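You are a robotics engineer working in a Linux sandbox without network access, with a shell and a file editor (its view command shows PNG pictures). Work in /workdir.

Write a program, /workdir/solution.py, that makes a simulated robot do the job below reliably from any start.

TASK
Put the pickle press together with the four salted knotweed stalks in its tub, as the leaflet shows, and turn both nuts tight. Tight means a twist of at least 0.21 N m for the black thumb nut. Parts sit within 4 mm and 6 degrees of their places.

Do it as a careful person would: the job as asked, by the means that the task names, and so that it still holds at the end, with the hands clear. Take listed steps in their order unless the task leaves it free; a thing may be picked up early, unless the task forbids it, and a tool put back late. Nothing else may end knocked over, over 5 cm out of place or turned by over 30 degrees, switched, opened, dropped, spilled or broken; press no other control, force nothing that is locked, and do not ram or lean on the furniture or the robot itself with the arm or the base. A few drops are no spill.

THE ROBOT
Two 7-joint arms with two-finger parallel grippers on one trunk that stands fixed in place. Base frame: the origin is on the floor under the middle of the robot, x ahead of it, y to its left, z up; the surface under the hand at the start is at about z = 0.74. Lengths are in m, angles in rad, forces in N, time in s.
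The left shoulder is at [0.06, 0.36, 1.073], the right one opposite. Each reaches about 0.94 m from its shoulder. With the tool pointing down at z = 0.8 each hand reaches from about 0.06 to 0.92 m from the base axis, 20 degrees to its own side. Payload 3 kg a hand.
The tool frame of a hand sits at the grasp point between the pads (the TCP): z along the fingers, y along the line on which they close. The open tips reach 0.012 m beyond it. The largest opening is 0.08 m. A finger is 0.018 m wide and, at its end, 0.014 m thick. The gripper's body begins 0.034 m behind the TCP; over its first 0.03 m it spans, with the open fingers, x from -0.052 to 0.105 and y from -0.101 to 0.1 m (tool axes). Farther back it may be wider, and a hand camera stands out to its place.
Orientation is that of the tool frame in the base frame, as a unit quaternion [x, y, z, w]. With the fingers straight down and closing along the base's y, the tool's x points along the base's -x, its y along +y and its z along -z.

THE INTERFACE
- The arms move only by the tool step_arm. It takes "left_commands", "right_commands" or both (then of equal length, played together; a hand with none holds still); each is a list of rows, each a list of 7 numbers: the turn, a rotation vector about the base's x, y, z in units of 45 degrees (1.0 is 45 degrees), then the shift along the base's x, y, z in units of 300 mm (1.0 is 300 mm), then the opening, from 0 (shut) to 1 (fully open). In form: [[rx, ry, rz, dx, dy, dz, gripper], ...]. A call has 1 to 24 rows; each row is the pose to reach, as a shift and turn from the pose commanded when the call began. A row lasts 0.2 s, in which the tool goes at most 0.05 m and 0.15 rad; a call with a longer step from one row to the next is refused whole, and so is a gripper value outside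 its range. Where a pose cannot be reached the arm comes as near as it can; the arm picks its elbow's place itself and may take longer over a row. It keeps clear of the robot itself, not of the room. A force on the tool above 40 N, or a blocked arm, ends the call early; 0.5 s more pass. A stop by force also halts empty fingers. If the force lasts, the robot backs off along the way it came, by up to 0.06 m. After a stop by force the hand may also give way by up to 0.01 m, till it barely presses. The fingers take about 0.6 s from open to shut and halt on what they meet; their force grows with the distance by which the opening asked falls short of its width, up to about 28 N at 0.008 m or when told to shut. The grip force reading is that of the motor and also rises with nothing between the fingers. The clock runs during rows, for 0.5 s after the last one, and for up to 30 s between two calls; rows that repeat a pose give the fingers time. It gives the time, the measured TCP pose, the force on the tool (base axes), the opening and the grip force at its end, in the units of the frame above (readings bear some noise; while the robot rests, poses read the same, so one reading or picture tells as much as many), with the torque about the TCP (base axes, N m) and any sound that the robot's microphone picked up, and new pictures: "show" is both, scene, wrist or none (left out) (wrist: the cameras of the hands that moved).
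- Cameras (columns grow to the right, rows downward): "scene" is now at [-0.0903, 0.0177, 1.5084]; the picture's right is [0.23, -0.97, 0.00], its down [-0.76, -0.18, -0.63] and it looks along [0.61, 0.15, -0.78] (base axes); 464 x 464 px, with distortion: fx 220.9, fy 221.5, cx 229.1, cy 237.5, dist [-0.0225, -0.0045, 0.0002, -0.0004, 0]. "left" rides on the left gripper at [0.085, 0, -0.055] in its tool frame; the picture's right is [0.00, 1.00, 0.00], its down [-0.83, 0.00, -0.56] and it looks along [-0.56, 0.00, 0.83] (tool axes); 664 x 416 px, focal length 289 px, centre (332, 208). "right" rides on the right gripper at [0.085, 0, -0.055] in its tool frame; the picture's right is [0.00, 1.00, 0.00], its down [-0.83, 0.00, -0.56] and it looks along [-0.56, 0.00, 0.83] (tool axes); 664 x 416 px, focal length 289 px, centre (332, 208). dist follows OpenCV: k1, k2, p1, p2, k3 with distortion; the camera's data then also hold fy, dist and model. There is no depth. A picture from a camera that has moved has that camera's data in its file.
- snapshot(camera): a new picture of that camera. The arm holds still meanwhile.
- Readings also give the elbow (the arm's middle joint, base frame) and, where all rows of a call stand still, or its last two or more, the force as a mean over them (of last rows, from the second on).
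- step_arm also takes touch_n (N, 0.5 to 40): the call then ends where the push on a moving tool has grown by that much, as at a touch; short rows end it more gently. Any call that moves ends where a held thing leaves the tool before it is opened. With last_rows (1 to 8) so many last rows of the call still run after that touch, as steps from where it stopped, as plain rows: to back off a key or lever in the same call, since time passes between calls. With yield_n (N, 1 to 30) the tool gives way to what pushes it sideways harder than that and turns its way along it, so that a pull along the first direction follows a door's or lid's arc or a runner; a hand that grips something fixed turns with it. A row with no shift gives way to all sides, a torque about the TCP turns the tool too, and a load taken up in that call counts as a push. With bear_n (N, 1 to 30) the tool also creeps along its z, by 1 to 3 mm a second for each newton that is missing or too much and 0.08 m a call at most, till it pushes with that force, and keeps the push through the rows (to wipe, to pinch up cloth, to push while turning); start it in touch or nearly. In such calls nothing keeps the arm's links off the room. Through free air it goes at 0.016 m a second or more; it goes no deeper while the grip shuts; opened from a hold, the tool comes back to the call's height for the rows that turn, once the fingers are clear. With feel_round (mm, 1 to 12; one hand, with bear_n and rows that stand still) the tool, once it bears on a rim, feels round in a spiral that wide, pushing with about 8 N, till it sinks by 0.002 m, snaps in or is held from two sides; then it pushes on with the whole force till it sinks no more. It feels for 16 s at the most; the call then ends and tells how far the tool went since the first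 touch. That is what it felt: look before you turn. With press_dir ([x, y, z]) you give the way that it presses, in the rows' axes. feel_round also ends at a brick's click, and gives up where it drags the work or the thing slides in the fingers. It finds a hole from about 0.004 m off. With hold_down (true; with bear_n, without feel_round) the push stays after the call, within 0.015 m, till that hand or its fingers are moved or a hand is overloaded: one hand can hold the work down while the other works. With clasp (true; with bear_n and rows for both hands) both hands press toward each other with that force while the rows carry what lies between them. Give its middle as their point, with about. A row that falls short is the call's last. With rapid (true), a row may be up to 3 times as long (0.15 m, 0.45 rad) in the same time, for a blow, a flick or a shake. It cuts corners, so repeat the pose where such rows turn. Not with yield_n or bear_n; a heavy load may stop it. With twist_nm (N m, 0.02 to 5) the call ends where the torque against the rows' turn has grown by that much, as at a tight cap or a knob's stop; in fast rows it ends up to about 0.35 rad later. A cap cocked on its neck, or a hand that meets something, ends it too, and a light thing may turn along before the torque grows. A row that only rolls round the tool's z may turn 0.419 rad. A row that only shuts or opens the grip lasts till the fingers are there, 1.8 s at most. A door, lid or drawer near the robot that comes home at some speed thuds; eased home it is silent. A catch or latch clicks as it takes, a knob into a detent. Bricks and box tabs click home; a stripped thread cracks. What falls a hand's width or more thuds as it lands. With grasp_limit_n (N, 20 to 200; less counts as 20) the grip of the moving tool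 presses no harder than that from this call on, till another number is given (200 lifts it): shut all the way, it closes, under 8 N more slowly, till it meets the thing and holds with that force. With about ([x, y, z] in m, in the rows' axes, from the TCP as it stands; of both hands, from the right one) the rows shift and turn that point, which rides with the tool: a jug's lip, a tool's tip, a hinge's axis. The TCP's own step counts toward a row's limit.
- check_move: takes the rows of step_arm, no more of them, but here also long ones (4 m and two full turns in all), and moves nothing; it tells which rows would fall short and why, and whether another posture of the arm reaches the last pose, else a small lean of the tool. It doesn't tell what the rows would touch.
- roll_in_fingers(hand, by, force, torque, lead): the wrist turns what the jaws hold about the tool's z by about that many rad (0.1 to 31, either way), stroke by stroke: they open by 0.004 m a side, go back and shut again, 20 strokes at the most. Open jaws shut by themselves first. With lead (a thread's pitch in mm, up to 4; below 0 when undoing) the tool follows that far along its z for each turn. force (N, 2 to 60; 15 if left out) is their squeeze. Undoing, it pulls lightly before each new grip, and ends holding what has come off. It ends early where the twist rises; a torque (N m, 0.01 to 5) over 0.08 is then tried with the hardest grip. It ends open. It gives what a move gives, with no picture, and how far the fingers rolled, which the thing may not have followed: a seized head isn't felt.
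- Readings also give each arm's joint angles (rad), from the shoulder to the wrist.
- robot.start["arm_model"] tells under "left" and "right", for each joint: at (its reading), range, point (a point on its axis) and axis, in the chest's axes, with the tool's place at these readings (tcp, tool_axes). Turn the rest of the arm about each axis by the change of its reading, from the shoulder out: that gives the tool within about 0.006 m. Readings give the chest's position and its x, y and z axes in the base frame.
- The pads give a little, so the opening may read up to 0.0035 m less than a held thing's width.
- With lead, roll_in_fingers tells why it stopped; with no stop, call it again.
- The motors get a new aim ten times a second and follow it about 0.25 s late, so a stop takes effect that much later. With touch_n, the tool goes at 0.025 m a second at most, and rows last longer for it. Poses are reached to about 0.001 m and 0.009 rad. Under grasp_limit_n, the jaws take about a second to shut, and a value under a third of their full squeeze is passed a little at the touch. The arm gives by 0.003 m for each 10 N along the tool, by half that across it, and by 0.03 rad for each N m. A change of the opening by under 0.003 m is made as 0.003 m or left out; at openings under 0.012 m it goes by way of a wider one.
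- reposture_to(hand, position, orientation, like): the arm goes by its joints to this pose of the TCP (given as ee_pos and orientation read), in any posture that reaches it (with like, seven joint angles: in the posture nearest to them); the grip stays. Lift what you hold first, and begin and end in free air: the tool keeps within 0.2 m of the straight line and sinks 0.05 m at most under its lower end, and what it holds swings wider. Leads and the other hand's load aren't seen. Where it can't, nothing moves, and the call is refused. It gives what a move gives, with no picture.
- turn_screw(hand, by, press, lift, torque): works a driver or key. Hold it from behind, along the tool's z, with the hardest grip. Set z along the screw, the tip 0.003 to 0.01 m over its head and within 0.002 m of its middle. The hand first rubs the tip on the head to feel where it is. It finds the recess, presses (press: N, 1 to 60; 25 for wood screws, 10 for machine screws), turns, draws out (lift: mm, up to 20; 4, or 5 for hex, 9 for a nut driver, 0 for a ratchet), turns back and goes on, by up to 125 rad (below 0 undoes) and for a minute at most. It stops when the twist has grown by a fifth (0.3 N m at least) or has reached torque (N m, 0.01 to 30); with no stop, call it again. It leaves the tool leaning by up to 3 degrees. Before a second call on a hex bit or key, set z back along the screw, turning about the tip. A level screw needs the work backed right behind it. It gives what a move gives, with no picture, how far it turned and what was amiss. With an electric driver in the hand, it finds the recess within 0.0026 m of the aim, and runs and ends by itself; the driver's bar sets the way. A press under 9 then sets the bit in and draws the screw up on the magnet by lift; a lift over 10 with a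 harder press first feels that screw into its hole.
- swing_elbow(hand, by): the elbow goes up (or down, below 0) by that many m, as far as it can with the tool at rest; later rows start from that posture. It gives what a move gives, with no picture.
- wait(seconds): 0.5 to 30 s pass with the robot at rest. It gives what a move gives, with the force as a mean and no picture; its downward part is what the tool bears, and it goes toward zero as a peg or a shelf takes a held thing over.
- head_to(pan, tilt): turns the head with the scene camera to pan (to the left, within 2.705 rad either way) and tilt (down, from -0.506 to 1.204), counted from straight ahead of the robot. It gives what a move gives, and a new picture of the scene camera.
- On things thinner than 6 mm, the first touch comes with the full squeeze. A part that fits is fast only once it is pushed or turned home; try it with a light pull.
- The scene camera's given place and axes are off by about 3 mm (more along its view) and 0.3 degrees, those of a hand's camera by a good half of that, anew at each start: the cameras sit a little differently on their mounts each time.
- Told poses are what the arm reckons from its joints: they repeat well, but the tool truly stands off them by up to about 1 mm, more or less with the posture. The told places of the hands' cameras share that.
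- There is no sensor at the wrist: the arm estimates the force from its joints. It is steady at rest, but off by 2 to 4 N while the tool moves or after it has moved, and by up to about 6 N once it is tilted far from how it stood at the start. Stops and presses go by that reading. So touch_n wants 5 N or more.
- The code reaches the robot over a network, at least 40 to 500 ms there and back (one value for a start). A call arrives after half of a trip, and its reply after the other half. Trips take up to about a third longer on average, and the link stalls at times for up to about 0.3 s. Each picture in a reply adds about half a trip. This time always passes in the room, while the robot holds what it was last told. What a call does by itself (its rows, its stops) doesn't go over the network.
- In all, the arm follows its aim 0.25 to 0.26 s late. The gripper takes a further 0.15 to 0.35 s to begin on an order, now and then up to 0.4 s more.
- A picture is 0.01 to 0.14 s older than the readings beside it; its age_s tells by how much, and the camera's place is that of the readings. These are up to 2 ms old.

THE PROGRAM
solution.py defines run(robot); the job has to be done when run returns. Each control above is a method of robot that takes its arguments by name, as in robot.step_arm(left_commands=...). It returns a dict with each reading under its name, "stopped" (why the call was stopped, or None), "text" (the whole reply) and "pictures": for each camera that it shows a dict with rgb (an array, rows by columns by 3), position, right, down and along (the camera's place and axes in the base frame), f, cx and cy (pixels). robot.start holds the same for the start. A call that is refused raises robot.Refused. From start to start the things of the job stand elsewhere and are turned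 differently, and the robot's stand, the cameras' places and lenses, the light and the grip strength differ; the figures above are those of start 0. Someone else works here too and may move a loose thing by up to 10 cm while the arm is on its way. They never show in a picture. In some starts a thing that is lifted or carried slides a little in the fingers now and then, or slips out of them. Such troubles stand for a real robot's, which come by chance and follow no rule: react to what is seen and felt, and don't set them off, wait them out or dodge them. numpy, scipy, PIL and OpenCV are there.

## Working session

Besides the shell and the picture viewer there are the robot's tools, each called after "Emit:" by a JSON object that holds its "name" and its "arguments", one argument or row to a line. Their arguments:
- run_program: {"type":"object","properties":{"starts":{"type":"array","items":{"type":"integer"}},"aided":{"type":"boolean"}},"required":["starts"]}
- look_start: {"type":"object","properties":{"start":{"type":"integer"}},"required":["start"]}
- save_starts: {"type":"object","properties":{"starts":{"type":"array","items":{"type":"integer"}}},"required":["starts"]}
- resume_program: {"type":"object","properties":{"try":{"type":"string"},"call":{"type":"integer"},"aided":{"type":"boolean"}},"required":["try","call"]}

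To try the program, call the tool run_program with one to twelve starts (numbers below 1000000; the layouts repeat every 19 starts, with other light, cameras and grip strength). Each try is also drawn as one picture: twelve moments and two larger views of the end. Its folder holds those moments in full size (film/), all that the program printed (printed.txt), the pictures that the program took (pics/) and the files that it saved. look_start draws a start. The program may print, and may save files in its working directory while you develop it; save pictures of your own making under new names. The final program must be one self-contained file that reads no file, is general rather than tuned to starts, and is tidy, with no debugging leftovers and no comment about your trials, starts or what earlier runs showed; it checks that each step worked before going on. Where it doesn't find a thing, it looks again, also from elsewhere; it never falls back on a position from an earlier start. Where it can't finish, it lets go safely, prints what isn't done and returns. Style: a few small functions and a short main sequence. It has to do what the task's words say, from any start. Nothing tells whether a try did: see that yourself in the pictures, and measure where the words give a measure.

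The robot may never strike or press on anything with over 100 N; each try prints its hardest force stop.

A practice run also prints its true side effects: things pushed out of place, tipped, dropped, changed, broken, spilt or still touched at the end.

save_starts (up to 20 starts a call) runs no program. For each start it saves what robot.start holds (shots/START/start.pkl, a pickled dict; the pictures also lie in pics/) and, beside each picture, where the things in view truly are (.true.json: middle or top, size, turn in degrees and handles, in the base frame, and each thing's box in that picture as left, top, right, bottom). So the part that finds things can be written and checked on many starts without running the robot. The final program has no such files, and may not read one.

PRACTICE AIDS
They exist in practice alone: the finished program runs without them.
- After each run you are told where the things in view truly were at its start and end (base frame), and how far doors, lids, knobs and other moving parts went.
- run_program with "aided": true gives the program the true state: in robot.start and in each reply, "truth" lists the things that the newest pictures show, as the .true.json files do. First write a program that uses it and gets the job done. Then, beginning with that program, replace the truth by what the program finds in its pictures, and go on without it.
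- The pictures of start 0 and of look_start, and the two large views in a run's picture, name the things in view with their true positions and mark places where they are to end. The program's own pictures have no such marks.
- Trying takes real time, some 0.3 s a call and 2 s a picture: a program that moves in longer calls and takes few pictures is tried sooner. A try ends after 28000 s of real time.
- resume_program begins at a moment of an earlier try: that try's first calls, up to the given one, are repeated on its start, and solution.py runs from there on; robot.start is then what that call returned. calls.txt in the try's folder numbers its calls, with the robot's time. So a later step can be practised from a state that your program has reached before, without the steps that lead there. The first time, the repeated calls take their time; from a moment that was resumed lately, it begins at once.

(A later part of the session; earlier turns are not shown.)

View /workdir/v/s0.png

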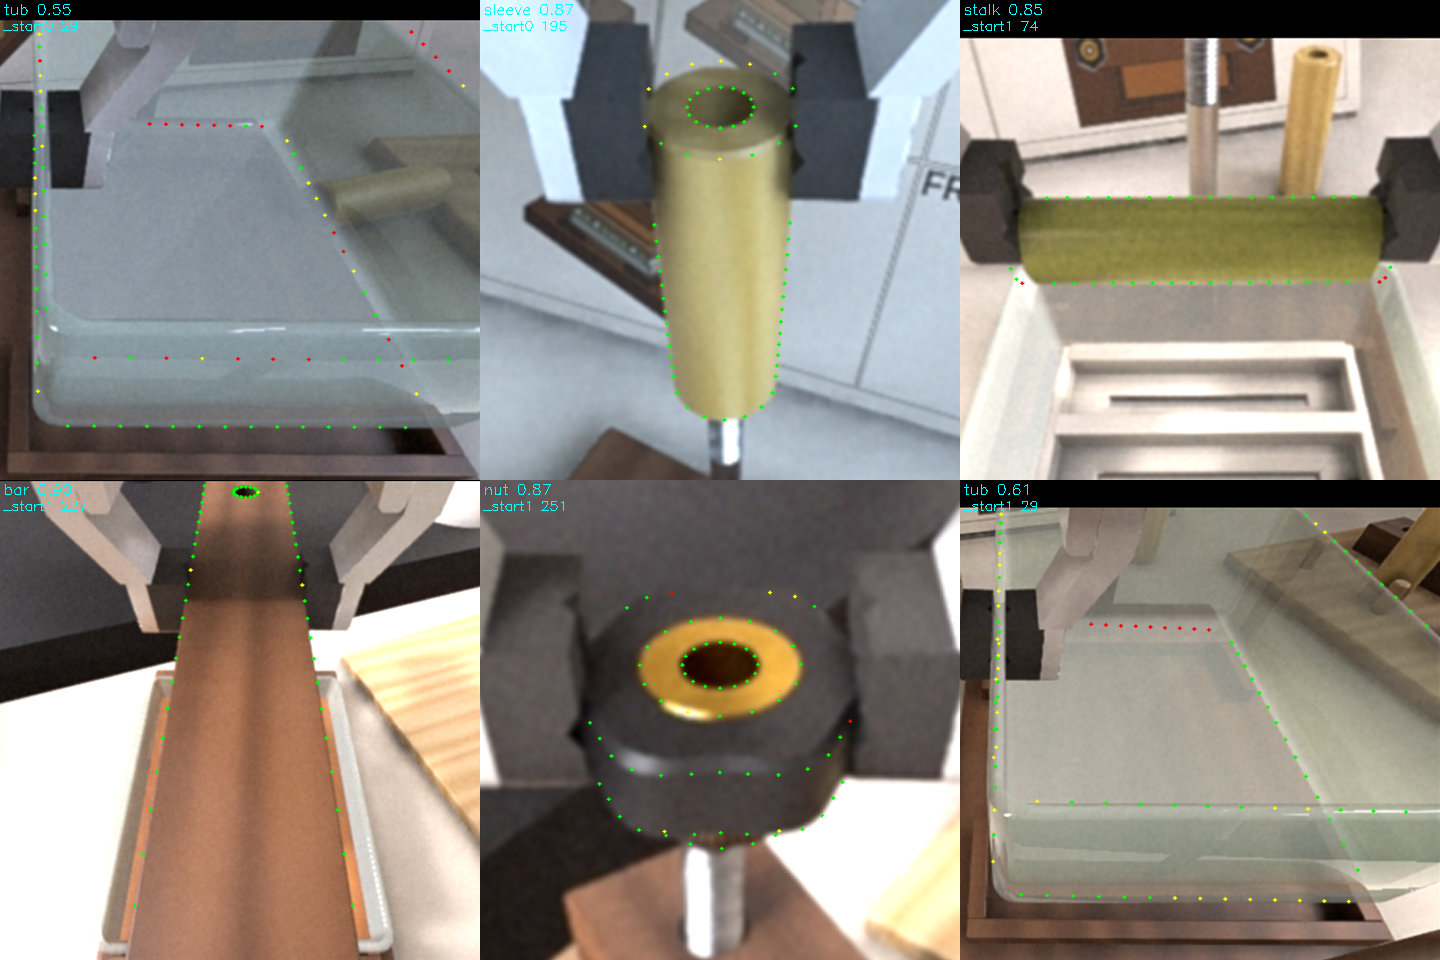

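```bash
cd /workdir && ls && wc -l src/*.py dev/*.py && cat src/a_geom.py src/b_models.py
```

```text
ba.pkl
dev
dev_ba.py
lib0.py
mont.py
pics
rect.py
runs
shots
solution.py
src
start0
tab.py
v
  156 src/a_geom.py
  201 src/b_models.py
  275 src/c_vision.py
  241 src/d_plan.py
  422 src/e_job.py
    8 dev/build.py
   34 dev/col.py
   16 dev/col2.py
    6 dev/data.py
   14 dev/draw.py
    9 dev/fing.py
   60 dev/hook.py
    9 dev/leaf.py
   24 dev/replay.py
   13 dev/t_cal.py
    9 dev/t_cal2.py
   27 dev/t_det.py
   17 dev/t_map.py
   27 dev/t_plan.py
   18 dev/t_spots.py
   15 dev/t_tub.py
 1601 total
"""Assemble the pickle press as its leaflet shows and tighten both thumb nuts.

Every part has a small 3-D model. The hand cameras find the parts by colour and
locate them by fitting the models' edges; grasps are chosen against the same models.
"""
import itertools
from bisect import bisect
from contextlib import suppress
from dataclasses import dataclass, replace
from functools import lru_cache

import cv2
import numpy as np
from scipy.spatial.transform import Rotation

MM = 0.001
DEG = np.pi / 180
X, Y, Z = np.eye(3)
TABLE = 0.74


# ---------------------------------------------------------------- geometry

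def shift(x=0.0, y=0.0, z=0.0):
    pose = np.eye(4)
    pose[:3, 3] = x, y, z
    return pose


def turn(vector):
    pose = np.eye(4)
    pose[:3, :3] = cv2.Rodrigues(np.asarray(vector, float))[0]
    return pose


def inv(pose):
    out = np.eye(4)
    out[:3, :3] = pose[:3, :3].T
    out[:3, 3] = -pose[:3, :3].T @ pose[:3, 3]
    return out


def apply(pose, points):
    return points @ pose[:3, :3].T + pose[:3, 3]


def unit(v):
    return v / np.maximum(np.linalg.norm(v, axis=-1, keepdims=True), 1e-12)


def angle(a, b):
    return np.arccos(np.clip(unit(a) @ unit(b), -1, 1))


def wrap(a, period=2 * np.pi):
    return (a + period / 2) % period - period / 2


def rotvec(a, b):
    """The turn, about the base's axes, that takes pose a to pose b."""
    return Rotation.from_matrix(b[:3, :3] @ a[:3, :3].T).as_rotvec()


def moved(pose, by=(0, 0, 0), turned=(0, 0, 0)):
    """The pose turned about its own origin and shifted, both in the base's axes."""
    out = turn(turned) @ pose
    out[:3, 3] = pose[:3, 3] + by
    return out


def gap(a, b):
    return np.linalg.norm(a[:3, 3] - b[:3, 3])


def both(half):
    return -half, half


def ramp(value, zero, one):
    return np.clip((value - zero) / (one - zero), 0, 1)


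@dataclass
class Solids:
    """Boxes and cylinders (along z), each given by its middle's pose and its half sizes."""
    pose: np.ndarray
    half: np.ndarray
    round: np.ndarray

    def at(self, pose):
        return Solids(pose @ self.pose, self.half, self.round)

    def first(self):
        return Solids(self.pose[:1], self.half[:1], self.round[:1])

    def local(self, points):
        return (points - self.pose[:, None, :3, 3]) @ self.pose[:, :3, :3]

    def outside(self, points):
        """Signed distances, solids by points."""
        q = np.abs(self.local(points))
        q[self.round, :, 0] = np.hypot(q[self.round, :, 0], q[self.round, :, 1])
        q[self.round, :, 1] = -1
        q -= self.half[:, None]
        deepest = np.maximum(np.maximum(q[..., 0], q[..., 1]), q[..., 2])
        q = np.maximum(q, 0)
        return np.sqrt(np.einsum("snk,snk->sn", q, q)) + np.minimum(deepest, 0)

    def distance(self, points):
        return self.outside(points).min(0, initial=1)

    def near(self, points, reach):
        """Those of the solids that come within this reach of any of the points."""
        keep = self.outside(points).min(1) < reach
        return Solids(self.pose[keep], self.half[keep], self.round[keep])

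    def entry(self, starts, ends):
        """How far along each ray it first enters a solid: below 1 if before its end."""
        origin = self.local(np.atleast_2d(starts))
        ray = self.local(ends) - origin + 1e-12
        half = self.half[:, None] - 0.25 * MM
        a, b = (-half - origin) / ray, (half - origin) / ray
        enter, leave = np.minimum(a, b).max(2), np.maximum(a, b).min(2)
        square = (ray[..., :2] ** 2).sum(2)
        mid = -(ray[..., :2] * origin[..., :2]).sum(2) / square
        spread = mid ** 2 - ((origin[..., :2] ** 2).sum(2) - half[..., 0] ** 2) / square
        root = np.where(self.round[:, None], np.sqrt(np.maximum(spread, 0)), np.inf)
        enter, leave = np.maximum(enter, mid - root), np.minimum(leave, mid + root)
        return np.where((enter < leave) & (leave > 0), enter, 1).min(0, initial=1)

    def skin(self, step):
        """Points all over the surfaces, about a step apart."""
        out = []
        for pose, half, is_round in zip(self.pose, self.half, self.round):
            axes = [np.linspace(-1, 1, int(np.ceil(2 * h / step)) + 1) for h in half]
            q = np.stack(np.meshgrid(*axes), -1).reshape(-1, 3)
            q = q[np.abs(q).max(1) == 1]
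            if is_round:
                q[:, :2] = unit(q[:, :2]) * np.abs(q[:, :2]).max(1, keepdims=True)
            out.append(apply(pose, q * half))
        return np.vstack(out)


def union(*solids):
    return Solids(*(np.concatenate([getattr(s, key) for s in solids]) for key in ("pose", "half", "round")))


def box(xs, ys, zs):
    """A box between these bounds, in mm."""
    bounds = np.array([xs, ys, zs]) * MM
    return Solids(shift(*bounds.mean(1))[None], np.ptp(bounds, axis=1)[None] / 2, np.array([False]))


def cylinder(radius, zs, x=0.0, y=0.0):
    """An upright cylinder, in mm."""
    return replace(box((x - radius, x + radius), (y - radius, y + radius), zs), round=np.array([True]))


# ---------------------------------------------------------------- models (sizes in mm)

def line(a, b, count):
    """Samples along an edge: a point and the edge's direction in each row."""
    a, b = np.array(a) * MM, np.array(b) * MM
    share = 0.04 + 0.92 * (np.arange(count)[:, None] + 0.5) / count
    return np.hstack([a + share * (b - a), np.tile(unit(b - a), (count, 1))])


def rectangle(xs, ys, z, counts=(14, 14)):
    return np.vstack([line((xs[0], y, z), (xs[1], y, z), counts[0]) for y in ys]
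                     + [line((x, ys[0], z), (x, ys[1], z), counts[1]) for x in xs])


def ring(radius, z, x=0.0, count=16, lobe=0.0):
    def at(a):
        r = radius + lobe * np.cos(6 * a)
        return np.stack([x + r * np.cos(a), r * np.sin(a), np.full(count, z)], 1) * MM
    a = np.arange(count) * 2 * np.pi / count
    return np.hstack([at(a), unit(at(a + 1e-3) - at(a - 1e-3))])


def carried(pose, edges):
    return np.hstack([apply(pose, edges[:, :3]), edges[:, 3:] @ pose[:3, :3].T])


def pattern(inside, outside):
    """Points (mm) that should and should not have a thing's colour, with their weights."""
    return np.vstack([np.c_[np.array(points) * MM, np.full(len(points), sign / len(points))]
                      for points, sign in ((inside, 1), (outside, -1))])


def border(hx, hy, z, x=0.0):
    nx, ny = (int(np.clip(h / 7, 2, 7)) for h in (hx, hy))
    return rectangle((x - hx, x + hx), both(hy), z, (nx, ny))[:, :3] / MM


def patch(hx, hy, z, edge=4.0):
    return pattern(border(hx - edge, hy - edge, z), border(hx + edge, hy + edge, z))


def circles(radii, levels):
    return np.vstack([ring(r, z, count=8)[:, :3] / MM for r in radii for z in levels])


def wood(red, yellow, light):
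    return ramp(red, 0.03, 0.09)


def pine(red, yellow, light):
    return ramp(yellow, 0.07, 0.15) * ramp(red, 0.09, 0.05)


def green(red, yellow, light):
    return ramp(red, -0.12, -0.22) * ramp(red + 0.55 * yellow, 0.06, 0.02)


def bamboo(red, yellow, light):
    return ramp(red, -0.01, -0.06) * ramp(yellow, 0.2, 0.3) * ramp(red + 0.55 * yellow, 0.02, 0.06)


def glass(red, yellow, light):
    return np.clip(-red / 0.05, -0.5, 1.5) * ramp(yellow, 0.3, 0.2) * ramp(light, -1.4, -1.0)


def white(red, yellow, light):
    return np.clip(light, -1, 0.7) / 0.5 - 3 * np.abs(yellow)


def black(red, yellow, light):
    return np.clip(-light, -0.7, 1.2) - 2 * np.clip(yellow, 0, 0.6)


@dataclass(eq=False)
class Model:
    name: str
    solids: Solids
    edges: np.ndarray
    cue: object = None                 # how well a colour suits it
    stances: tuple = ()                # (pose on a level top, colour pattern, yaws to try)
    tubes: tuple = ()                  # (x, radius, bottom, top) of cylinders whose outlines show
    clear: bool = False                # can be seen through
    size: float = 0.05                 # the half size that its distance is judged by


def yaws(span, step):
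    return np.arange(0, span, step) * DEG


LYING = turn(90 * DEG * Y)
LEAN = shift(0, -3 * MM, 4 * MM) @ turn(57.2 * DEG * X)
ROD_X, ROD_TOP, BASE_TOP = 83, 115.5, 19.5
SIDES = tuple(itertools.product((-1, 1), repeat=2))

BASE = Model(
    "base",
    union(box(both(107), both(64.8), (0, BASE_TOP)),
          *(box((s * 61.3, s * 66.1), both(56.2), (BASE_TOP, 27)) for s in (-1, 1)),
          *(box((s * 30, s * 61.3), (t * 51.2, t * 56.2), (BASE_TOP, 27)) for s, t in SIDES),
          *(cylinder(4, (BASE_TOP, ROD_TOP), s * ROD_X) for s in (-1, 1))),
    np.vstack([rectangle(both(106.7), both(64.6), z, (22, 16)) for z in (0, 19.4)]
              + [line((s * x, -50, 27.2), (s * x, 50, 27.2), 8) for s in (-1, 1) for x in (61.3, 66.1)]
              + [line((s * 32, t * y, 27.2), (s * 60, t * y, 27.2), 3) for s, t in SIDES for y in (51.2, 56.2)]
              + [ring(3.8, 115.1, s * ROD_X, 8) for s in (-1, 1)]),
    wood, ((shift(), patch(107, 65, 14, 5), yaws(180, 4)),),
    tubes=tuple((s * ROD_X, 3.8, 25, 113) for s in (-1, 1)), size=0.08)

TUB = Model(
    "tub",
    union(box(both(60), both(50), (0, 3.8)),
          *(box((s * 57.2, s * 60), both(50), (0, 45)) for s in (-1, 1)),
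          *(box(both(60), (s * 47.2, s * 50), (0, 45)) for s in (-1, 1))),
    np.vstack([rectangle(both(59.1), both(48.8), 45.1, (18, 18)), rectangle(both(57.7), both(48.1), 0)]),
    glass, ((shift(), patch(62, 52, 22, 8), yaws(180, 5)),), clear=True)

GRID = Model(
    "grid",
    union(box(both(55.4), both(44.1), (0, 4.1)), box(both(3.3), both(42.2), (0, 19)),
          *(box((s * a, s * b), both(44.1), (0, 11.9)) for s in (-1, 1) for a, b in ((22.7, 29.2), (48.8, 55.4))),
          *(box(both(55.4), (s * 40.9, s * 44.1), (0, 11.9)) for s in (-1, 1))),
    np.vstack([rectangle(both(55.3), both(44), 11.9), rectangle(both(3.3), both(42.2), 19, (1, 10))]
              + [line((s * x, -38, 11.9), (s * x, 38, 11.9), 8) for s in (-1, 1) for x in (22.7, 29.2, 48.8)]
              + [line((s * a, t * 40.9, 11.9), (s * (a + 17), t * 40.9, 11.9), 3) for s, t in SIDES for a in (4, 30)]
              + [rectangle((x - 1.9, x + 1.9), both(30), 4.1, (1, 5)) for x in (-39, -13, 13, 39)]),
    white, ((shift(), pattern([(x, y, 12) for x in (-52, -26, 0, 26, 52) for y in (-36, -18, 0, 18, 36)]
                              + [(x, y, 12) for x in (-39, -13, 13, 39) for y in both(42)],
                              [(x, y, 4) for x in (-39, -13, 13, 39) for y in (-26, -13, 0, 13, 26)]
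                              + list(border(60, 49, 4))), yaws(180, 4)),))

PLATE = Model(
    "plate",
    union(box(both(55.5), both(45), (0, 7.6)), box(both(29.6), both(12), (0, 35))),
    np.vstack([rectangle(both(55.4), both(45), z) for z in (0, 7.4)] + [rectangle(both(29.4), both(11.9), 34.8, (10, 4))]),
    wood, ((shift(), patch(55.5, 45, 6), yaws(180, 5)),))

BAR = Model(
    "bar", box(both(99.8), both(15.8), (0, 15.8)),
    np.vstack([rectangle(both(99.7), both(15.7), z, (26, 6)) for z in (0, 15.7)]
              + [ring(4.6, 15.7, s * ROD_X) for s in (-1, 1)]),
    wood, ((shift(), patch(100, 16, 10, 5), yaws(180, 3)),))

SLEEVE = Model(
    "sleeve", cylinder(10.3, both(30.5)),
    np.vstack([ring(r, z) for r in (10.3, 4.3) for z in both(30.4)]),
    bamboo, ((shift(z=30.7 * MM), pattern(circles([5], (12, 30, 48)), circles([17], (12, 30, 48))), (0,)),
             (shift(z=10.3 * MM) @ LYING, patch(30.5, 10.3, 10, 4.5), yaws(180, 10))),
    tubes=((0, 10.3, -29, 29),), size=0.02)

STALK = Model(
    "stalk", cylinder(8.3, both(36.8)),
    np.vstack([ring(r, z) for r in (8.2, 3.7) for z in both(36.7)]),
    green, ((shift(z=8.4 * MM) @ LYING, patch(37, 9, 8.4), yaws(180, 7.5)),),
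    tubes=((0, 8.2, -35, 35),), size=0.025)

NUT_MARKS = pattern(circles([12], [15]), circles((5, 7, 22), [15]))
KEELED = shift(-7 * MM, 0, 7.2 * MM) @ turn(51 * DEG * Y)
NUT = Model(
    "nut", union(cylinder(15, (7.9, 16.8)), cylinder(9.3, (0, 7.9))),
    np.vstack([ring(15.9, z, 0, 36, 0.9) for z in (7.9, 15.7)] + [ring(r, z) for r, z in ((3.9, 17), (8.3, 17), (9.3, 0))]),
    black, ((shift(), NUT_MARKS, (0,)),
            (shift(z=17 * MM) @ turn(180 * DEG * X), NUT_MARKS, (0,)),
            (KEELED, pattern(apply(KEELED, ring(12, 16)[:, :3]) / MM, apply(KEELED, ring(6, 17)[:, :3]) / MM),
             yaws(360, 20))), size=0.015)

BOARD = Model(
    "pickling board",
    union(box(both(150), both(125), (0, 9)),
          *(box((x - 3, x + 3), (y - 6, y + 6), (9, 17)) for x in (53, 97) for y in range(-1, 112, 28))),
    np.vstack([rectangle(both(150), both(125), z, (24, 24)) for z in (0, 8)]),
    pine, ((shift(), patch(150, 125, 8, 6), yaws(180, 3) - np.pi),), size=0.1)

TRAY = Model(
    "fittings board",
    union(box(both(64.6), both(124.6), (0, 9)), *(cylinder(4, (9, 26), -30, y) for y in (35, 90))),
    np.vstack([rectangle(both(64.5), both(124.5), z, (14, 24)) for z in (0, 8.5)]),
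    pine, ((shift(), patch(65, 125, 8, 6), yaws(180, 3) - np.pi),), size=0.1)

LEAFLET = Model(
    "leaflet",
    union(box(both(210), (-2, 310), (-4, 0)).at(LEAN), box(both(210), (60, 195), (0, 90))),
    carried(LEAN, np.vstack([rectangle(both(210), (0, 305), 0, (20, 20)), rectangle((43, 156.6), (10.7, 79.4), 0)])),
    wood, ((shift(), pattern(*(apply(LEAN, np.array([(x, y, 0) for x, y in points]) * MM) / MM for points in (
        [(x, y) for x in (55, 100, 145) for y in (20, 70)] + [(-135, 45), (-70, 20)]
        + [(x + dx, 115) for x in (-152, -50, 50, 152) for dx in (-28, 28)],
        [(x, y) for x in (-180, -25, 30, 170) for y in (20, 70)] + [(x, 115) for x in (-101, 0, 101)]))),
        yaws(84, 3) - 132 * DEG),), size=0.1)

PADS = Model(
    "pads", box(both(1), both(1), both(1)),
    np.vstack([line((a[0], s * a[1], a[2]), (b[0], s * b[1], b[2]), 8) for s in (-1, 1) for a, b in (
        ((8.8, 40.4, 9.4), (8.8, 49, 9.4)), ((8.8, 49.3, 9.3), (8.8, 49.3, -5.4)),
        ((8, 48.1, -5.8), (-8.5, 48.4, -5.6)), ((-8.8, 47.9, -5.6), (-8.8, 40.9, -5.6)))]), size=0.2)


def fingers(opening):
    """Both fingers in the tool's frame."""
    a = opening / 2 / MM
    return union(*(box(both(hx), (s * (a + inner), s * (a + outer)), zs) for s in (-1, 1) for hx, inner, outer, zs in (
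        (9, 0, 14.3, (-6, 12)), (9.5, 5, 18.5, (-12, -6)), (10, 9, 22.5, (-18, -12)), (10.5, 10, 27, (-36, -18)))))
```

```bash
cd /workdir && cat src/c_vision.py
```

```text
# ---------------------------------------------------------------- seeing

MOUNT = shift(0.085, 0, -0.055) @ turn(-np.arctan2(85, 125) * Y) @ turn(90 * DEG * Z)
CELL = 3 * MM


@dataclass(eq=False)
class Thing:
    model: Model
    pose: np.ndarray
    spread: np.ndarray                 # covariance of its shift and turn, in the base's axes
    match: float = 0.0                 # the share of its edges that the pictures showed

    @property
    def solids(self):
        return self.model.solids.at(self.pose)


def spread_of(shifts, turns, axes=np.eye(4), lever=(0, 0, 0)):
    """A covariance from deviations in mm and degrees along a pose's axes, for a point on a lever."""
    deviations = np.r_[np.ones(3) * shifts * MM, np.ones(3) * turns * DEG]
    rotate = np.kron(np.eye(2), axes[:3, :3])
    rotate[:3, 3:] = np.cross(axes[:3, :3].T, lever).T
    return rotate @ np.diag(deviations ** 2) @ rotate.T


def sample(image, pixels):
    flat = pixels.reshape(-1, pixels.shape[-2], 2).astype(np.float32)
    out = cv2.remap(image, flat, None, cv2.INTER_LINEAR, borderMode=cv2.BORDER_REPLICATE)
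    return out.reshape(pixels.shape[:-1] + image.shape[2:])


def balanced(rgb):
    """Redness, yellowness and lightness, measured from the prevailing grey of the table."""
    log = np.log(cv2.GaussianBlur(rgb, (0, 0), 1.0) + 4)
    colour = log @ np.array([[1, 0, 1 / 3], [-1.55, 1, 1 / 3], [0.55, -1, 1 / 3]], np.float32)
    some = colour[::4, ::4].reshape(-1, 3)
    grey = np.array([0, 0.03, np.percentile(some[:, 2], 65)])
    for width in (0.12, 0.08, 0.06, 0.05, 0.05):
        weight = np.exp(-0.5 * (((some - grey) / (0.6 * width, width, 0.4)) ** 2).sum(1))
        grey = weight @ some / weight.sum()
    return np.moveaxis(colour - grey.astype(np.float32), -1, 0)


class View:
    """A picture of a hand camera that truly sits at `mount` on its tool."""

    def __init__(self, picture, opening, mount):
        told = shift(*picture["position"])
        told[:3, :3] = Rotation.from_matrix(np.array([picture[k] for k in ("right", "down", "along")]).T).as_matrix()
        self.tool = told @ inv(MOUNT)
        self.pose = self.tool @ mount
        self.eye = self.pose[:3, 3]
        self.focus, self.centre = picture["f"], np.array([picture["cx"], picture["cy"]]) - 0.5
        self.fingers = fingers(opening).at(self.tool)
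        rgb = np.asarray(picture["rgb"], np.float32)
        self.shape = np.array(rgb.shape[1::-1])
        self.colour = balanced(rgb)
        self.image = cv2.GaussianBlur(rgb, (0, 0), 0.7)

    def project(self, points):
        local = (points - self.eye) @ self.pose[:3, :3]
        return self.centre + self.focus * local[..., :2] / np.maximum(local[..., 2:], 1e-3)

    def holds(self, pixels, margin=4):
        return ((pixels > margin) & (pixels < self.shape - margin)).all(-1)

    def free(self, solids):
        """A mask of the pixels that neither the fingers nor these boxes cover."""
        mask = np.ones(self.shape[::-1], np.float32)
        corners = np.array(list(itertools.product((-1, 1), repeat=3)))
        covers = union(self.fingers, *solids)
        for pose, half in zip(covers.pose, covers.half):
            pixels = self.project(apply(pose, corners * (half + 1.5 * MM)))
            cv2.fillConvexPoly(mask, cv2.convexHull(np.clip(pixels, -2e4, 2e4).astype(np.int32)), 0)
        return mask

    def contrast(self, points, directions, reach):
        """How sharply the colour changes across each edge sample, at half pixels to either side."""
        pixels = self.project(points)
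        along = unit(self.project(points + 0.1 * MM * directions) - pixels)
        across = along[:, ::-1] * (1, -1)
        steps = np.arange(-reach - 1, reach + 1.1, 0.5)
        spots = pixels[:, None] + steps[:, None] * across[:, None] + np.arange(-2, 3)[:, None, None, None] * along[:, None]
        profile = sample(self.image, spots).mean(0)
        change = (profile[:, 2:] - profile[:, :-2]) / (profile.mean((1, 2), keepdims=True) + 20)
        light = change.mean(2)
        return across, steps[1:-1], np.sqrt(light ** 2 + 4 * ((change - light[..., None]) ** 2).sum(2))


def visible_edges(model, pose, view, others):
    """The model's edge samples, in its own frame, that this view should show."""
    eye = apply(inv(pose), view.eye) / MM
    edges = [model.edges]
    for x, radius, bottom, top in model.tubes:
        toward = np.arctan2(eye[1], eye[0] - x)
        for a in toward + np.array([-1, 1]) * np.arccos(min(1, radius / np.hypot(eye[0] - x, eye[1]))):
            at = x + radius * np.cos(a), radius * np.sin(a)
            edges.append(line((*at, bottom), (*at, top), 16))
    edges = np.vstack(edges)
    world = carried(pose, edges)
    sight = unit(world[:, :3] - view.eye)
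    keep = view.holds(view.project(world[:, :3])) & (np.abs((sight * world[:, 3:]).sum(1)) < 0.95)
    if keep.any():
        covers = union(view.fingers, *others, *([] if model.clear else [model.solids.at(pose)]))
        keep[keep] = covers.entry(view.eye, world[keep, :3]) >= 1
    return edges[keep]


def strongest(view, edges, reach):
    """For each edge sample: the way across it, and the offset and strength of the likeliest edge there."""
    across, steps, change = view.contrast(edges[:, :3], edges[:, 3:], reach)
    peak = (change[:, 1:-1] >= change[:, :-2]) & (change[:, 1:-1] > change[:, 2:])
    merit = peak * np.sqrt(change[:, 1:-1]) * np.exp(-(steps[1:-1] / reach) ** 2)
    best = merit.argmax(1) + 1
    a, b, c = (change[np.arange(len(best)), best + k] for k in (-1, 0, 1))
    offset = steps[best] + 0.25 * np.clip((a - c) / np.minimum(a - 2 * b + c, -1e-9), -1, 1)
    return across, offset, peak.any(1) * ramp(b, 0.01, 0.04)


def pull(thing, pose, view, edges, reach):
    """What one view tells of the pose: normal equations, eased for the view's own errors."""
    world = carried(pose, edges)
    points = world[:, :3]
    across, offset, strength = strongest(view, world, reach)
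    nudged = view.project(points + 1e-5 * np.eye(3)[:, None]) - view.project(points)
    slope = (nudged * across).sum(2).T / 1e-5
    slope = np.hstack([slope, np.cross(points - pose[:3, 3], slope)])
    weighted = slope.T * strength / (1 + (offset / (0.3 * reach)) ** 2) ** 2
    sight = pose[:3, 3] - view.eye
    blur = 0.25 * MM / thing.model.size
    error = spread_of(0.15 + 2 * np.linalg.norm(sight), blur / DEG)
    error[:3, :3] += blur ** 2 * np.outer(sight, sight)
    ease = np.linalg.inv(np.eye(6) + weighted @ slope @ error)
    return ease @ weighted @ slope, ease @ weighted @ offset


def coarse(thing, seen):
    """The pose within the thing's spread whose edges lie best on those of the views."""
    tables = []
    for view, edges in seen:
        world = carried(thing.pose, edges)
        across, steps, change = view.contrast(world[:, :3], world[:, 3:], 30)
        merit = cv2.GaussianBlur(np.sqrt(np.minimum(change, 0.2)), (13, 1), 2.0)
        tables.append((view, world[:, :3], across, merit))
    random = np.random.default_rng(0)
    root = np.linalg.cholesky(thing.spread + 1e-12 * np.eye(6))
    kept = np.zeros((1, 6))
    for width, keep in ((1.2, 12), (0.5, 8), (0.25, 4), (0.12, 1)):
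        tried = np.vstack([kept, kept[random.integers(len(kept), size=300)] + width * random.normal(size=(300, 6))])
        change = tried @ root.T
        turns = Rotation.from_rotvec(change[:, 3:]).as_matrix().transpose(0, 2, 1)
        merits = []
        for view, points, across, merit in tables:
            shifted = (points - thing.pose[:3, 3]) @ turns + thing.pose[:3, 3] + change[:, None, :3]
            offset = ((view.project(shifted) - view.project(points)) * across).sum(2)
            merits.append(merit[np.arange(len(points)), np.clip(np.rint(2 * offset) + 61, 0, 122).astype(int)])
        kept = tried[np.argsort(0.002 * (tried ** 2).sum(1) - np.hstack(merits).mean(1))[:keep]]
    change = root @ kept[0]
    return moved(thing.pose, change[:3], change[3:])


def fit(thing, views, others):
    """The thing with its pose drawn onto the edges in the views, as far as its spread allows."""
    def seen_from(pose):
        pairs = [(view, visible_edges(thing.model, pose, view, others)) for view in views]
        return [(view, edges) for view, edges in pairs if len(edges) >= 12]

    seen = seen_from(thing.pose)
    pose = coarse(thing, seen) if seen else thing.pose
    seen = seen_from(pose)
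    if not seen:
        return replace(thing, match=0.0)
    trust = np.linalg.inv(thing.spread)
    for reach in (5, 4, 3, 3, 2.5, 2.5):
        pulls = [pull(thing, pose, view, edges, reach) for view, edges in seen]
        strayed = np.r_[pose[:3, 3] - thing.pose[:3, 3], rotvec(thing.pose, pose)]
        spread = np.linalg.inv(trust + sum(p[0] for p in pulls))
        change = spread @ (sum(p[1] for p in pulls) - trust @ strayed)
        pose = moved(pose, change[:3], change[3:])
    found = [strongest(view, carried(pose, edges), 3) for view, edges in seen]
    match = np.concatenate([strength / (1 + (offset / 1.2) ** 2) for _, offset, strength in found]).mean()
    return Thing(thing.model, pose, (spread + spread.T) / 2, match)


def best_fit(thing, views, others):
    """Like fit, but it also tries the turns that a nut's lobes or the tub's sides are easily taken for."""
    spins, spread = (0, 90) if thing.model is TUB else (0,), thing.spread
    if thing.model is NUT:
        spins, spread = (0, -20, 20), spread + spread_of(0, (0, 0, 10), thing.pose)
    tries = [Thing(thing.model, thing.pose @ turn(a * DEG * Z), spread) for a in spins]
    return max((fit(t, views, others) for t in tries), key=lambda t: t.match)


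def spots(model, views, masked, level, area):
    """Where, and turned how, the model's colour patterns show in the views: the best first."""
    xs, ys = (np.arange(low - 0.2, high + 0.2, CELL) for low, high in area)
    cells = np.stack(np.meshgrid(xs, ys, [level], indexing="ij"), -1)[:, :, 0]
    cues = [(view, np.dstack([model.cue(*view.colour) * free, free]))
            for view in views for free in [np.pad(view.free(masked)[2:-2, 2:-2], 2)]]

    @lru_cache(None)
    def plan(z):
        total = sum(sample(cue, view.project(cells + z * Z)) for view, cue in cues)
        return np.dstack([total[..., 0] / np.maximum(total[..., 1], 0.5), np.minimum(total[..., 1], 1)])

    rim = int(0.2 / CELL)
    found = []
    for rank, (stance, marks, turns) in enumerate(model.stances):
        scores = []
        for yaw in turns:
            sums = np.zeros((2, len(xs) - 2 * rim, len(ys) - 2 * rim, 2), np.float32)
            for (x, y, z), weight in zip(apply(turn(yaw * Z), marks[:, :3]), marks[:, 3]):
                i, j = np.clip(np.rint(np.array([x, y]) / CELL).astype(int) + rim, 0, 2 * rim)
                sums[int(weight < 0)] += np.float32(abs(weight)) * plan(round(z, 3))[i:i + sums.shape[1], j:j + sums.shape[2]]
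            means = sums[..., 0] / np.maximum(sums[..., 1], 0.01)
            scores.append((means[0] - means[1]) * ramp(sums[..., 1].min(0), 0.3, 0.8))
        scores = np.array(scores)
        best = scores.max(0)
        for i, j in np.argwhere((best == cv2.dilate(best, np.ones((9, 9)))) & (best > 0.2)):
            where = shift(*cells[i + rim, j + rim]) @ turn(turns[scores[:, i, j].argmax()] * Z)
            found.append((np.tanh(1.5 * best[i, j]) * 0.92 ** rank, where @ stance))
    return sorted(found, key=lambda spot: -spot[0])


FLAT = (BOARD, TRAY, BASE, LEAFLET)
TABLETOP = box((0, 1500), both(1500), (-200, 0)).at(shift(z=TABLE))


def resting(model, pose, things):
    """The thing at this spot as it would rest on whatever is known to lie under it."""
    points = apply(pose, model.solids.skin(0.3 * model.size))
    foot = points[:, 2].min()
    points = points[points[:, 2] < foot + 12 * MM] * (1, 1, 0) + (TABLE + 0.03) * Z
    points += 3 * MM * unit((points - pose[:3, 3]) * (1, 1, 0))
    slabs = [t.solids.first() for t in things if t.model in FLAT[:3] and model not in FLAT]
    tops = points[:, 2] - 0.1 * union(TABLETOP, *slabs).entry(points, points - 0.1 * Z) + 0.25 * MM
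    level = np.ptp(tops) < 2 * MM
    lifted = moved(pose, (0.5 * (tops.max() + tops.mean()) - foot) * Z)
    wide, tilt = 4 + 60 * model.size, 0.5 if level else 6
    return Thing(model, lifted, spread_of((wide, wide, 0.6 if level else 5), (tilt, tilt, 5)))


def overlap(a, b):
    """Whether two things would reach well into one another."""
    core = replace(a.solids, half=np.maximum(a.solids.half - 4 * MM, 1e-4))
    return b.solids.distance(core.skin(0.3 * a.model.size)).min() < 0


def detect(model, views, things, count, area, level=TABLE + 4 * MM):
    """Up to so many further things of this model that the views show, the surest first."""
    masked = [t.solids for t in things if t.model is LEAFLET]
    others = [t.solids for t in things if not t.model.clear]
    alike = [t for t in things if t.model.cue is model.cue]
    guesses = ((score, resting(model, pose, things)) for score, pose in spots(model, views, masked, level, area))
    guesses = ((score, guess) for score, guess in guesses if not any(overlap(guess, t) for t in alike))
    fitted = []
    for score, guess in itertools.islice(guesses, count * len(model.stances) + 3):
        thing = best_fit(guess, views, others)
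        fitted.append((thing.match * score, thing))
    parts = [t for t in things if t.model not in FLAT]
    found = []
    for merit, thing in sorted(fitted, key=lambda pair: -pair[0]):
        if merit > 0.4 and not any(overlap(thing, other) for other in alike + parts + found):
            found.append(thing)
    return found[:count]


def calibrate(pictures):
    """Where a hand's camera truly sits, from how it sees the open fingers."""
    view = View({**pictures[0], "rgb": np.mean([p["rgb"] for p in pictures], 0)}, 1.0, MOUNT)
    pads = fit(Thing(PADS, view.tool, spread_of(2, 0.15)), [view], [])
    return inv(pads.pose) @ view.pose, pads.match
```

```bash
cd /workdir && cat src/d_plan.py
```

```text
# ---------------------------------------------------------------- parts and grips

DOWN = turn(180 * DEG * Y)
OPEN, PITCH = 80 * MM, 1.25 * MM
HAND = union(box(both(22), both(102), (-105, -34)), cylinder(33, (-105, -60)),
             box((-52, 0), both(17), (-81, -46)), box((0, 107), both(23), (-85, -50)))
WRIST = union(cylinder(50, (-290, -105)), box(both(45), both(90), (-160, -125)))


@dataclass(eq=False)
class Grip:
    pose: np.ndarray                   # the tool's pose in the part's frame
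    width: float                       # what the jaws read when they hold it
    opening: float
    cost: float


def grips(width, opening, tips, headings, pitches=(0, -12, 12, -25, 25), cost=0.0, frame=np.eye(4)):
    """Grips from above with the fingertips down to these points (mm); the first of each are preferred."""
    out = []
    for (i, tip), (j, heading), pitch in itertools.product(enumerate(tips), enumerate(headings), pitches):
        above = 12 * np.cos(pitch * DEG) + 9 * abs(np.sin(pitch * DEG))
        pose = shift(*(tip + above * Z) * MM) @ turn(heading * DEG * Z) @ DOWN @ turn(pitch * DEG * Y)
        out.append(Grip(frame @ pose, width * MM, opening * MM, cost + 0.4 * (i > 0) + 0.4 * j + abs(pitch) / 100))
    return out


@dataclass(eq=False)
class Part:
    model: Model
    seats: list                        # its places, in the frame of the press's base
    alike: list                        # turns that leave it as it is
    grips: list
    depth: float                       # how far above its seat it begins to engage
    fall: float = 0.0                  # how far above its seat it may be let go


def seats(z, xs=(0,), lying=np.eye(4)):
    return [shift(x * MM, 0, z * MM) @ lying for x in xs]


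def spins(step, ends=(np.eye(4),)):
    return [turn(a * Z) @ end for a in yaws(360, step) for end in ends]


EITHER_END = np.eye(4), DOWN
STEPS = (
    Part(TUB, seats(19.7), spins(180), grips(2.8, 28, [(x, 48.6, 25) for x in (0, -22, 22)], (0, 180)), 8 * MM),
    Part(GRID, seats(23.5), spins(180), grips(6.4, 12, [(0, 30, 7)], (90, -90)), 42 * MM),
    Part(STALK, seats(36, (39, 13, -13, -39), turn(90 * DEG * Z) @ LYING), spins(15, EITHER_END),
         grips(70, 80, [(0, 0, 0), (0, 0, 2.5)], (90,), (0,), frame=inv(LYING))
         + grips(15, 28, [(x, 0, -5) for x in (0, -27, 27)], (0,), cost=2, frame=inv(LYING)), 42 * MM, 48 * MM),
    Part(PLATE, seats(45), spins(180), grips(23.6, 44, [(x, 0, 20) for x in (0, -16, 16)], (0,)), 20 * MM),
    Part(SLEEVE, seats(50.3, both(ROD_X)), spins(30, EITHER_END),
         grips(19, 38, [(0, 0, 20.5)], (0,))
         + grips(19, 34, [(20, 0, -8)], (0, 180), (-52, -42, 42, 52), frame=inv(LYING)), 96 * MM, 10 * MM),
    Part(BAR, seats(81.1), spins(180), grips(31.6, 46, [(x, 0, 3.8) for x in (0, -25, 25)], (0,)), 35 * MM),
    Part(NUT, seats(104.5, both(ROD_X)), spins(60),
         grips(28.1, 46, [(0, 0, 6)], (90,)) + grips(32.2, 46, [(0, 0, 6)], (0,), (0, -25, 25, -38, 38), 1), 11 * MM),
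)


def raised(pose, by):
    return moved(pose, by * Z)


def backed(tool, by):
    return tool @ shift(z=-by)


@lru_cache(None)
def hand_points(opening, fine):
    steps = (3, 6, 15) if fine else (20, 20, 25)
    return np.vstack([s.skin(step * MM) for s, step in zip((fingers(opening), HAND, WRIST), steps)])


def clearance(tools, opening, solids):
    """The least distance between the hand, in any of these poses, and the solids."""
    return min(solids.near(apply(tool, hand_points(opening, False)), 25 * MM)
               .distance(apply(tool, hand_points(opening, True))).min() for tool in tools)


def crowding(tool, opening, solids):
    """The cost of bringing the hand so near to things on its way to this pose and from it."""
    room = clearance([tool], opening, solids)
    if room > 0.8 * MM:
        way = [raised(tool, 12 * MM), raised(tool, 40 * MM), backed(tool, 25 * MM), backed(tool, 60 * MM)]
        room = min(room, clearance(way, opening, solids))
    return max(0.0, 3 * MM / room - 0.5) if room > 0.8 * MM else np.inf


def release(tool, opening, solids, fall):
    """How far above this pose the hand has room to let go, and what that costs."""
    lifts = np.arange(0, fall + MM / 4, MM / 2)
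    lift = lifts[bisect(lifts[:-1], False, key=lambda by: clearance([raised(tool, by)], opening, solids) > 2 * MM)]
    return lift, lift / 0.03 + crowding(raised(tool, lift), opening, solids)


def cheapest(ranked, extra):
    """Of these (cost, pose), in rising order, the one that is cheapest with its extra cost."""
    best = np.inf, None
    for cost, pose in ranked[:10]:
        if cost < best[0]:
            best = min(best, (cost + extra(pose), pose), key=lambda pair: pair[0])
    return best


# ---------------------------------------------------------------- arms

class Trouble(Exception):
    """Something did not go as it should."""


class Arm:
    """One arm with its hand camera. `held` is the part in its fingers, with its pose in the tool's frame."""

    def __init__(self, robot, readings, side):
        self.robot, self.readings, self.side = robot, readings, side
        self.sign = 1 if side == "left" else -1
        self.shoulder = np.array(readings["chest position"]) + (0.06, 0.36 * self.sign, 0)
        self.rest = shift(0.41, 0.09 + 0.51 * self.sign, 1.05) @ DOWN
        self.opening, self.mount, self.held = OPEN, None, None

    @property
    def pose(self):
        pose = shift(*self.readings[self.side + "_ee_pos"])
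        pose[:3, :3] = Rotation.from_quat(self.readings[self.side + "_orientation"]).as_matrix()
        return pose

    @property
    def width(self):
        return self.readings[self.side + "_gripper_width"]

    def stretch(self, tool):
        """From the shoulder to the wrist."""
        return tool[:3, 3] - 0.207 * tool[:3, 2] - self.shoulder

    def easy_yaw(self, tool):
        """The hand's yaw at this place with the last joint in the middle of its range."""
        x, y, _ = self.stretch(tool)
        return np.arctan2(y, x) - self.sign * 45 * DEG

    def yaw(self, tool):
        """The hand's yaw, counted the way round that the last joint can turn."""
        easy = self.easy_yaw(tool)
        return easy + wrap(np.arctan2(-tool[1, 0] - tool[0, 1], tool[1, 1] - tool[0, 0]) - easy)

    def strain(self, tool, yaw_now):
        """The cost of a pose that leans, or that lies near the limits of the arm."""
        lean, stretch = angle(tool[:3, 2], -Z), self.stretch(tool)
        near, far = np.hypot(*stretch[:2]), np.linalg.norm(stretch)
        wound = abs(self.yaw(tool) - self.easy_yaw(tool))
        if near < 0.262 or far > 0.78 or wound > 150 * DEG:
            return np.inf
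        return ((lean / 0.45) ** 2 + (max(0, 0.31 - near) / 0.03) ** 2 + (max(0, far - 0.62) / 0.1) ** 2
                + (wound / 3) ** 4 + 0.1 * abs(self.yaw(tool) - yaw_now))

    def ranked(self, poses, grip, steepest):
        """Those poses of a part in which this arm can hold it so, as (cost, pose) in rising order."""
        tools, yaw_now = np.reshape(poses, (-1, 4, 4)) @ grip.pose, self.yaw(self.pose)
        costs = [(self.strain(tool, yaw_now), pose) for tool, pose in zip(tools, poses) if -tool[2, 2] > np.cos(steepest)]
        return sorted((pair for pair in costs if pair[0] < np.inf), key=lambda pair: pair[0])

    def path(self, a, b):
        """Poses from a to b, a row apart, that keep off the shoulder and within the last joint's range."""
        ends = np.array([[*p[:3, 3], self.yaw(p), *rotvec(turn(self.yaw(p) * Z) @ DOWN, p)] for p in (a, b)])
        swing = abs(ends[1, 3] - ends[0, 3]) + np.linalg.norm(ends[1, 4:] - ends[0, 4:])
        nearest = min(0.3, *(np.hypot(*self.stretch(p)[:2]) for p in (a, b)))
        poses = []
        for state in np.linspace(*ends, int(max(gap(a, b) / 0.042, swing / 0.14)) + 2)[1:]:
            pose = shift(*state[:3]) @ turn(state[4:]) @ turn(state[3] * Z) @ DOWN
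            out = self.stretch(pose) * (1, 1, 0)
            poses.append(moved(pose, max(0, nearest - np.linalg.norm(out)) * unit(out)))
        return poses

    def rows(self, poses):
        start, turned, rows = self.pose, np.zeros(3), []
        for pose in poses:
            short = rotvec(start, pose)
            turned = min(short, short - 2 * np.pi * unit(short), key=lambda v: np.linalg.norm(v - turned))
            rows.append([*turned / (45 * DEG), *(pose[:3, 3] - start[:3, 3]) / 0.3, self.opening / OPEN])
        return {self.side + "_commands": np.array(rows).tolist()}

    def play(self, poses, **options):
        """One call of step_arm; tells why it was stopped, if it was."""
        self.readings.update(self.robot.step_arm(**self.rows(poses), **options))
        if self.held and self.width < 0.4 * self.held.width:
            lost, self.held = self.held, None
            raise Trouble(f"the {lost.model.name} slipped out of the fingers")
        return self.readings["stopped"]

    def reaches(self, *stations):
        poses = []
        for a, b in itertools.pairwise([self.pose, *stations]):
            poses += self.path(a, b)[::-9][::-1]
        return "fall short" not in self.robot.check_move(**self.rows(poses[:24]))["text"]

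    def go(self, target):
        """Move through free air."""
        for _ in range(4):
            poses = self.path(self.pose, target)
            if self.play(poses[:24]):
                raise Trouble(f"the {self.side} arm was stopped: {self.readings['stopped']}")
            if len(poses) <= 24:
                return

    def settle(self, target):
        """Move through free air, and correct what is then amiss."""
        for _ in range(3):
            if gap(self.pose, target) > 0.6 * MM or np.linalg.norm(rotvec(self.pose, target)) > 0.5 * DEG:
                self.go(target)

    def feel(self, target):
        """Move until something is touched; tells how much of the way is left."""
        for _ in range(3):
            before = self.pose
            stopped = self.play(self.path(before, target)[:24], touch_n=6)
            if not stopped or gap(self.pose, target) < 3 * MM or gap(self.pose, before) < 1.5 * MM:
                break
        return gap(self.pose, target)

    def roll(self, by, step=23 * DEG, **options):
        """Turn about the vertical, rising or sinking as a nut on its rod; tells whether it was stopped."""
        count = int(np.ceil(abs(by) / step))
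        for first in range(0, count, 24):
            angles = by / count * (1 + np.arange(min(24, count - first)))
            if self.play([moved(self.pose, PITCH * a / (2 * np.pi) * Z, a * Z) for a in angles], **options):
                return True
        return False

    def jaws(self, opening):
        self.opening = opening
        self.play([self.pose])

    def picture(self):
        return self.robot.snapshot(camera=self.side)["pictures"][self.side]

    def look(self):
        return View(self.picture(), self.width, self.mount)
```

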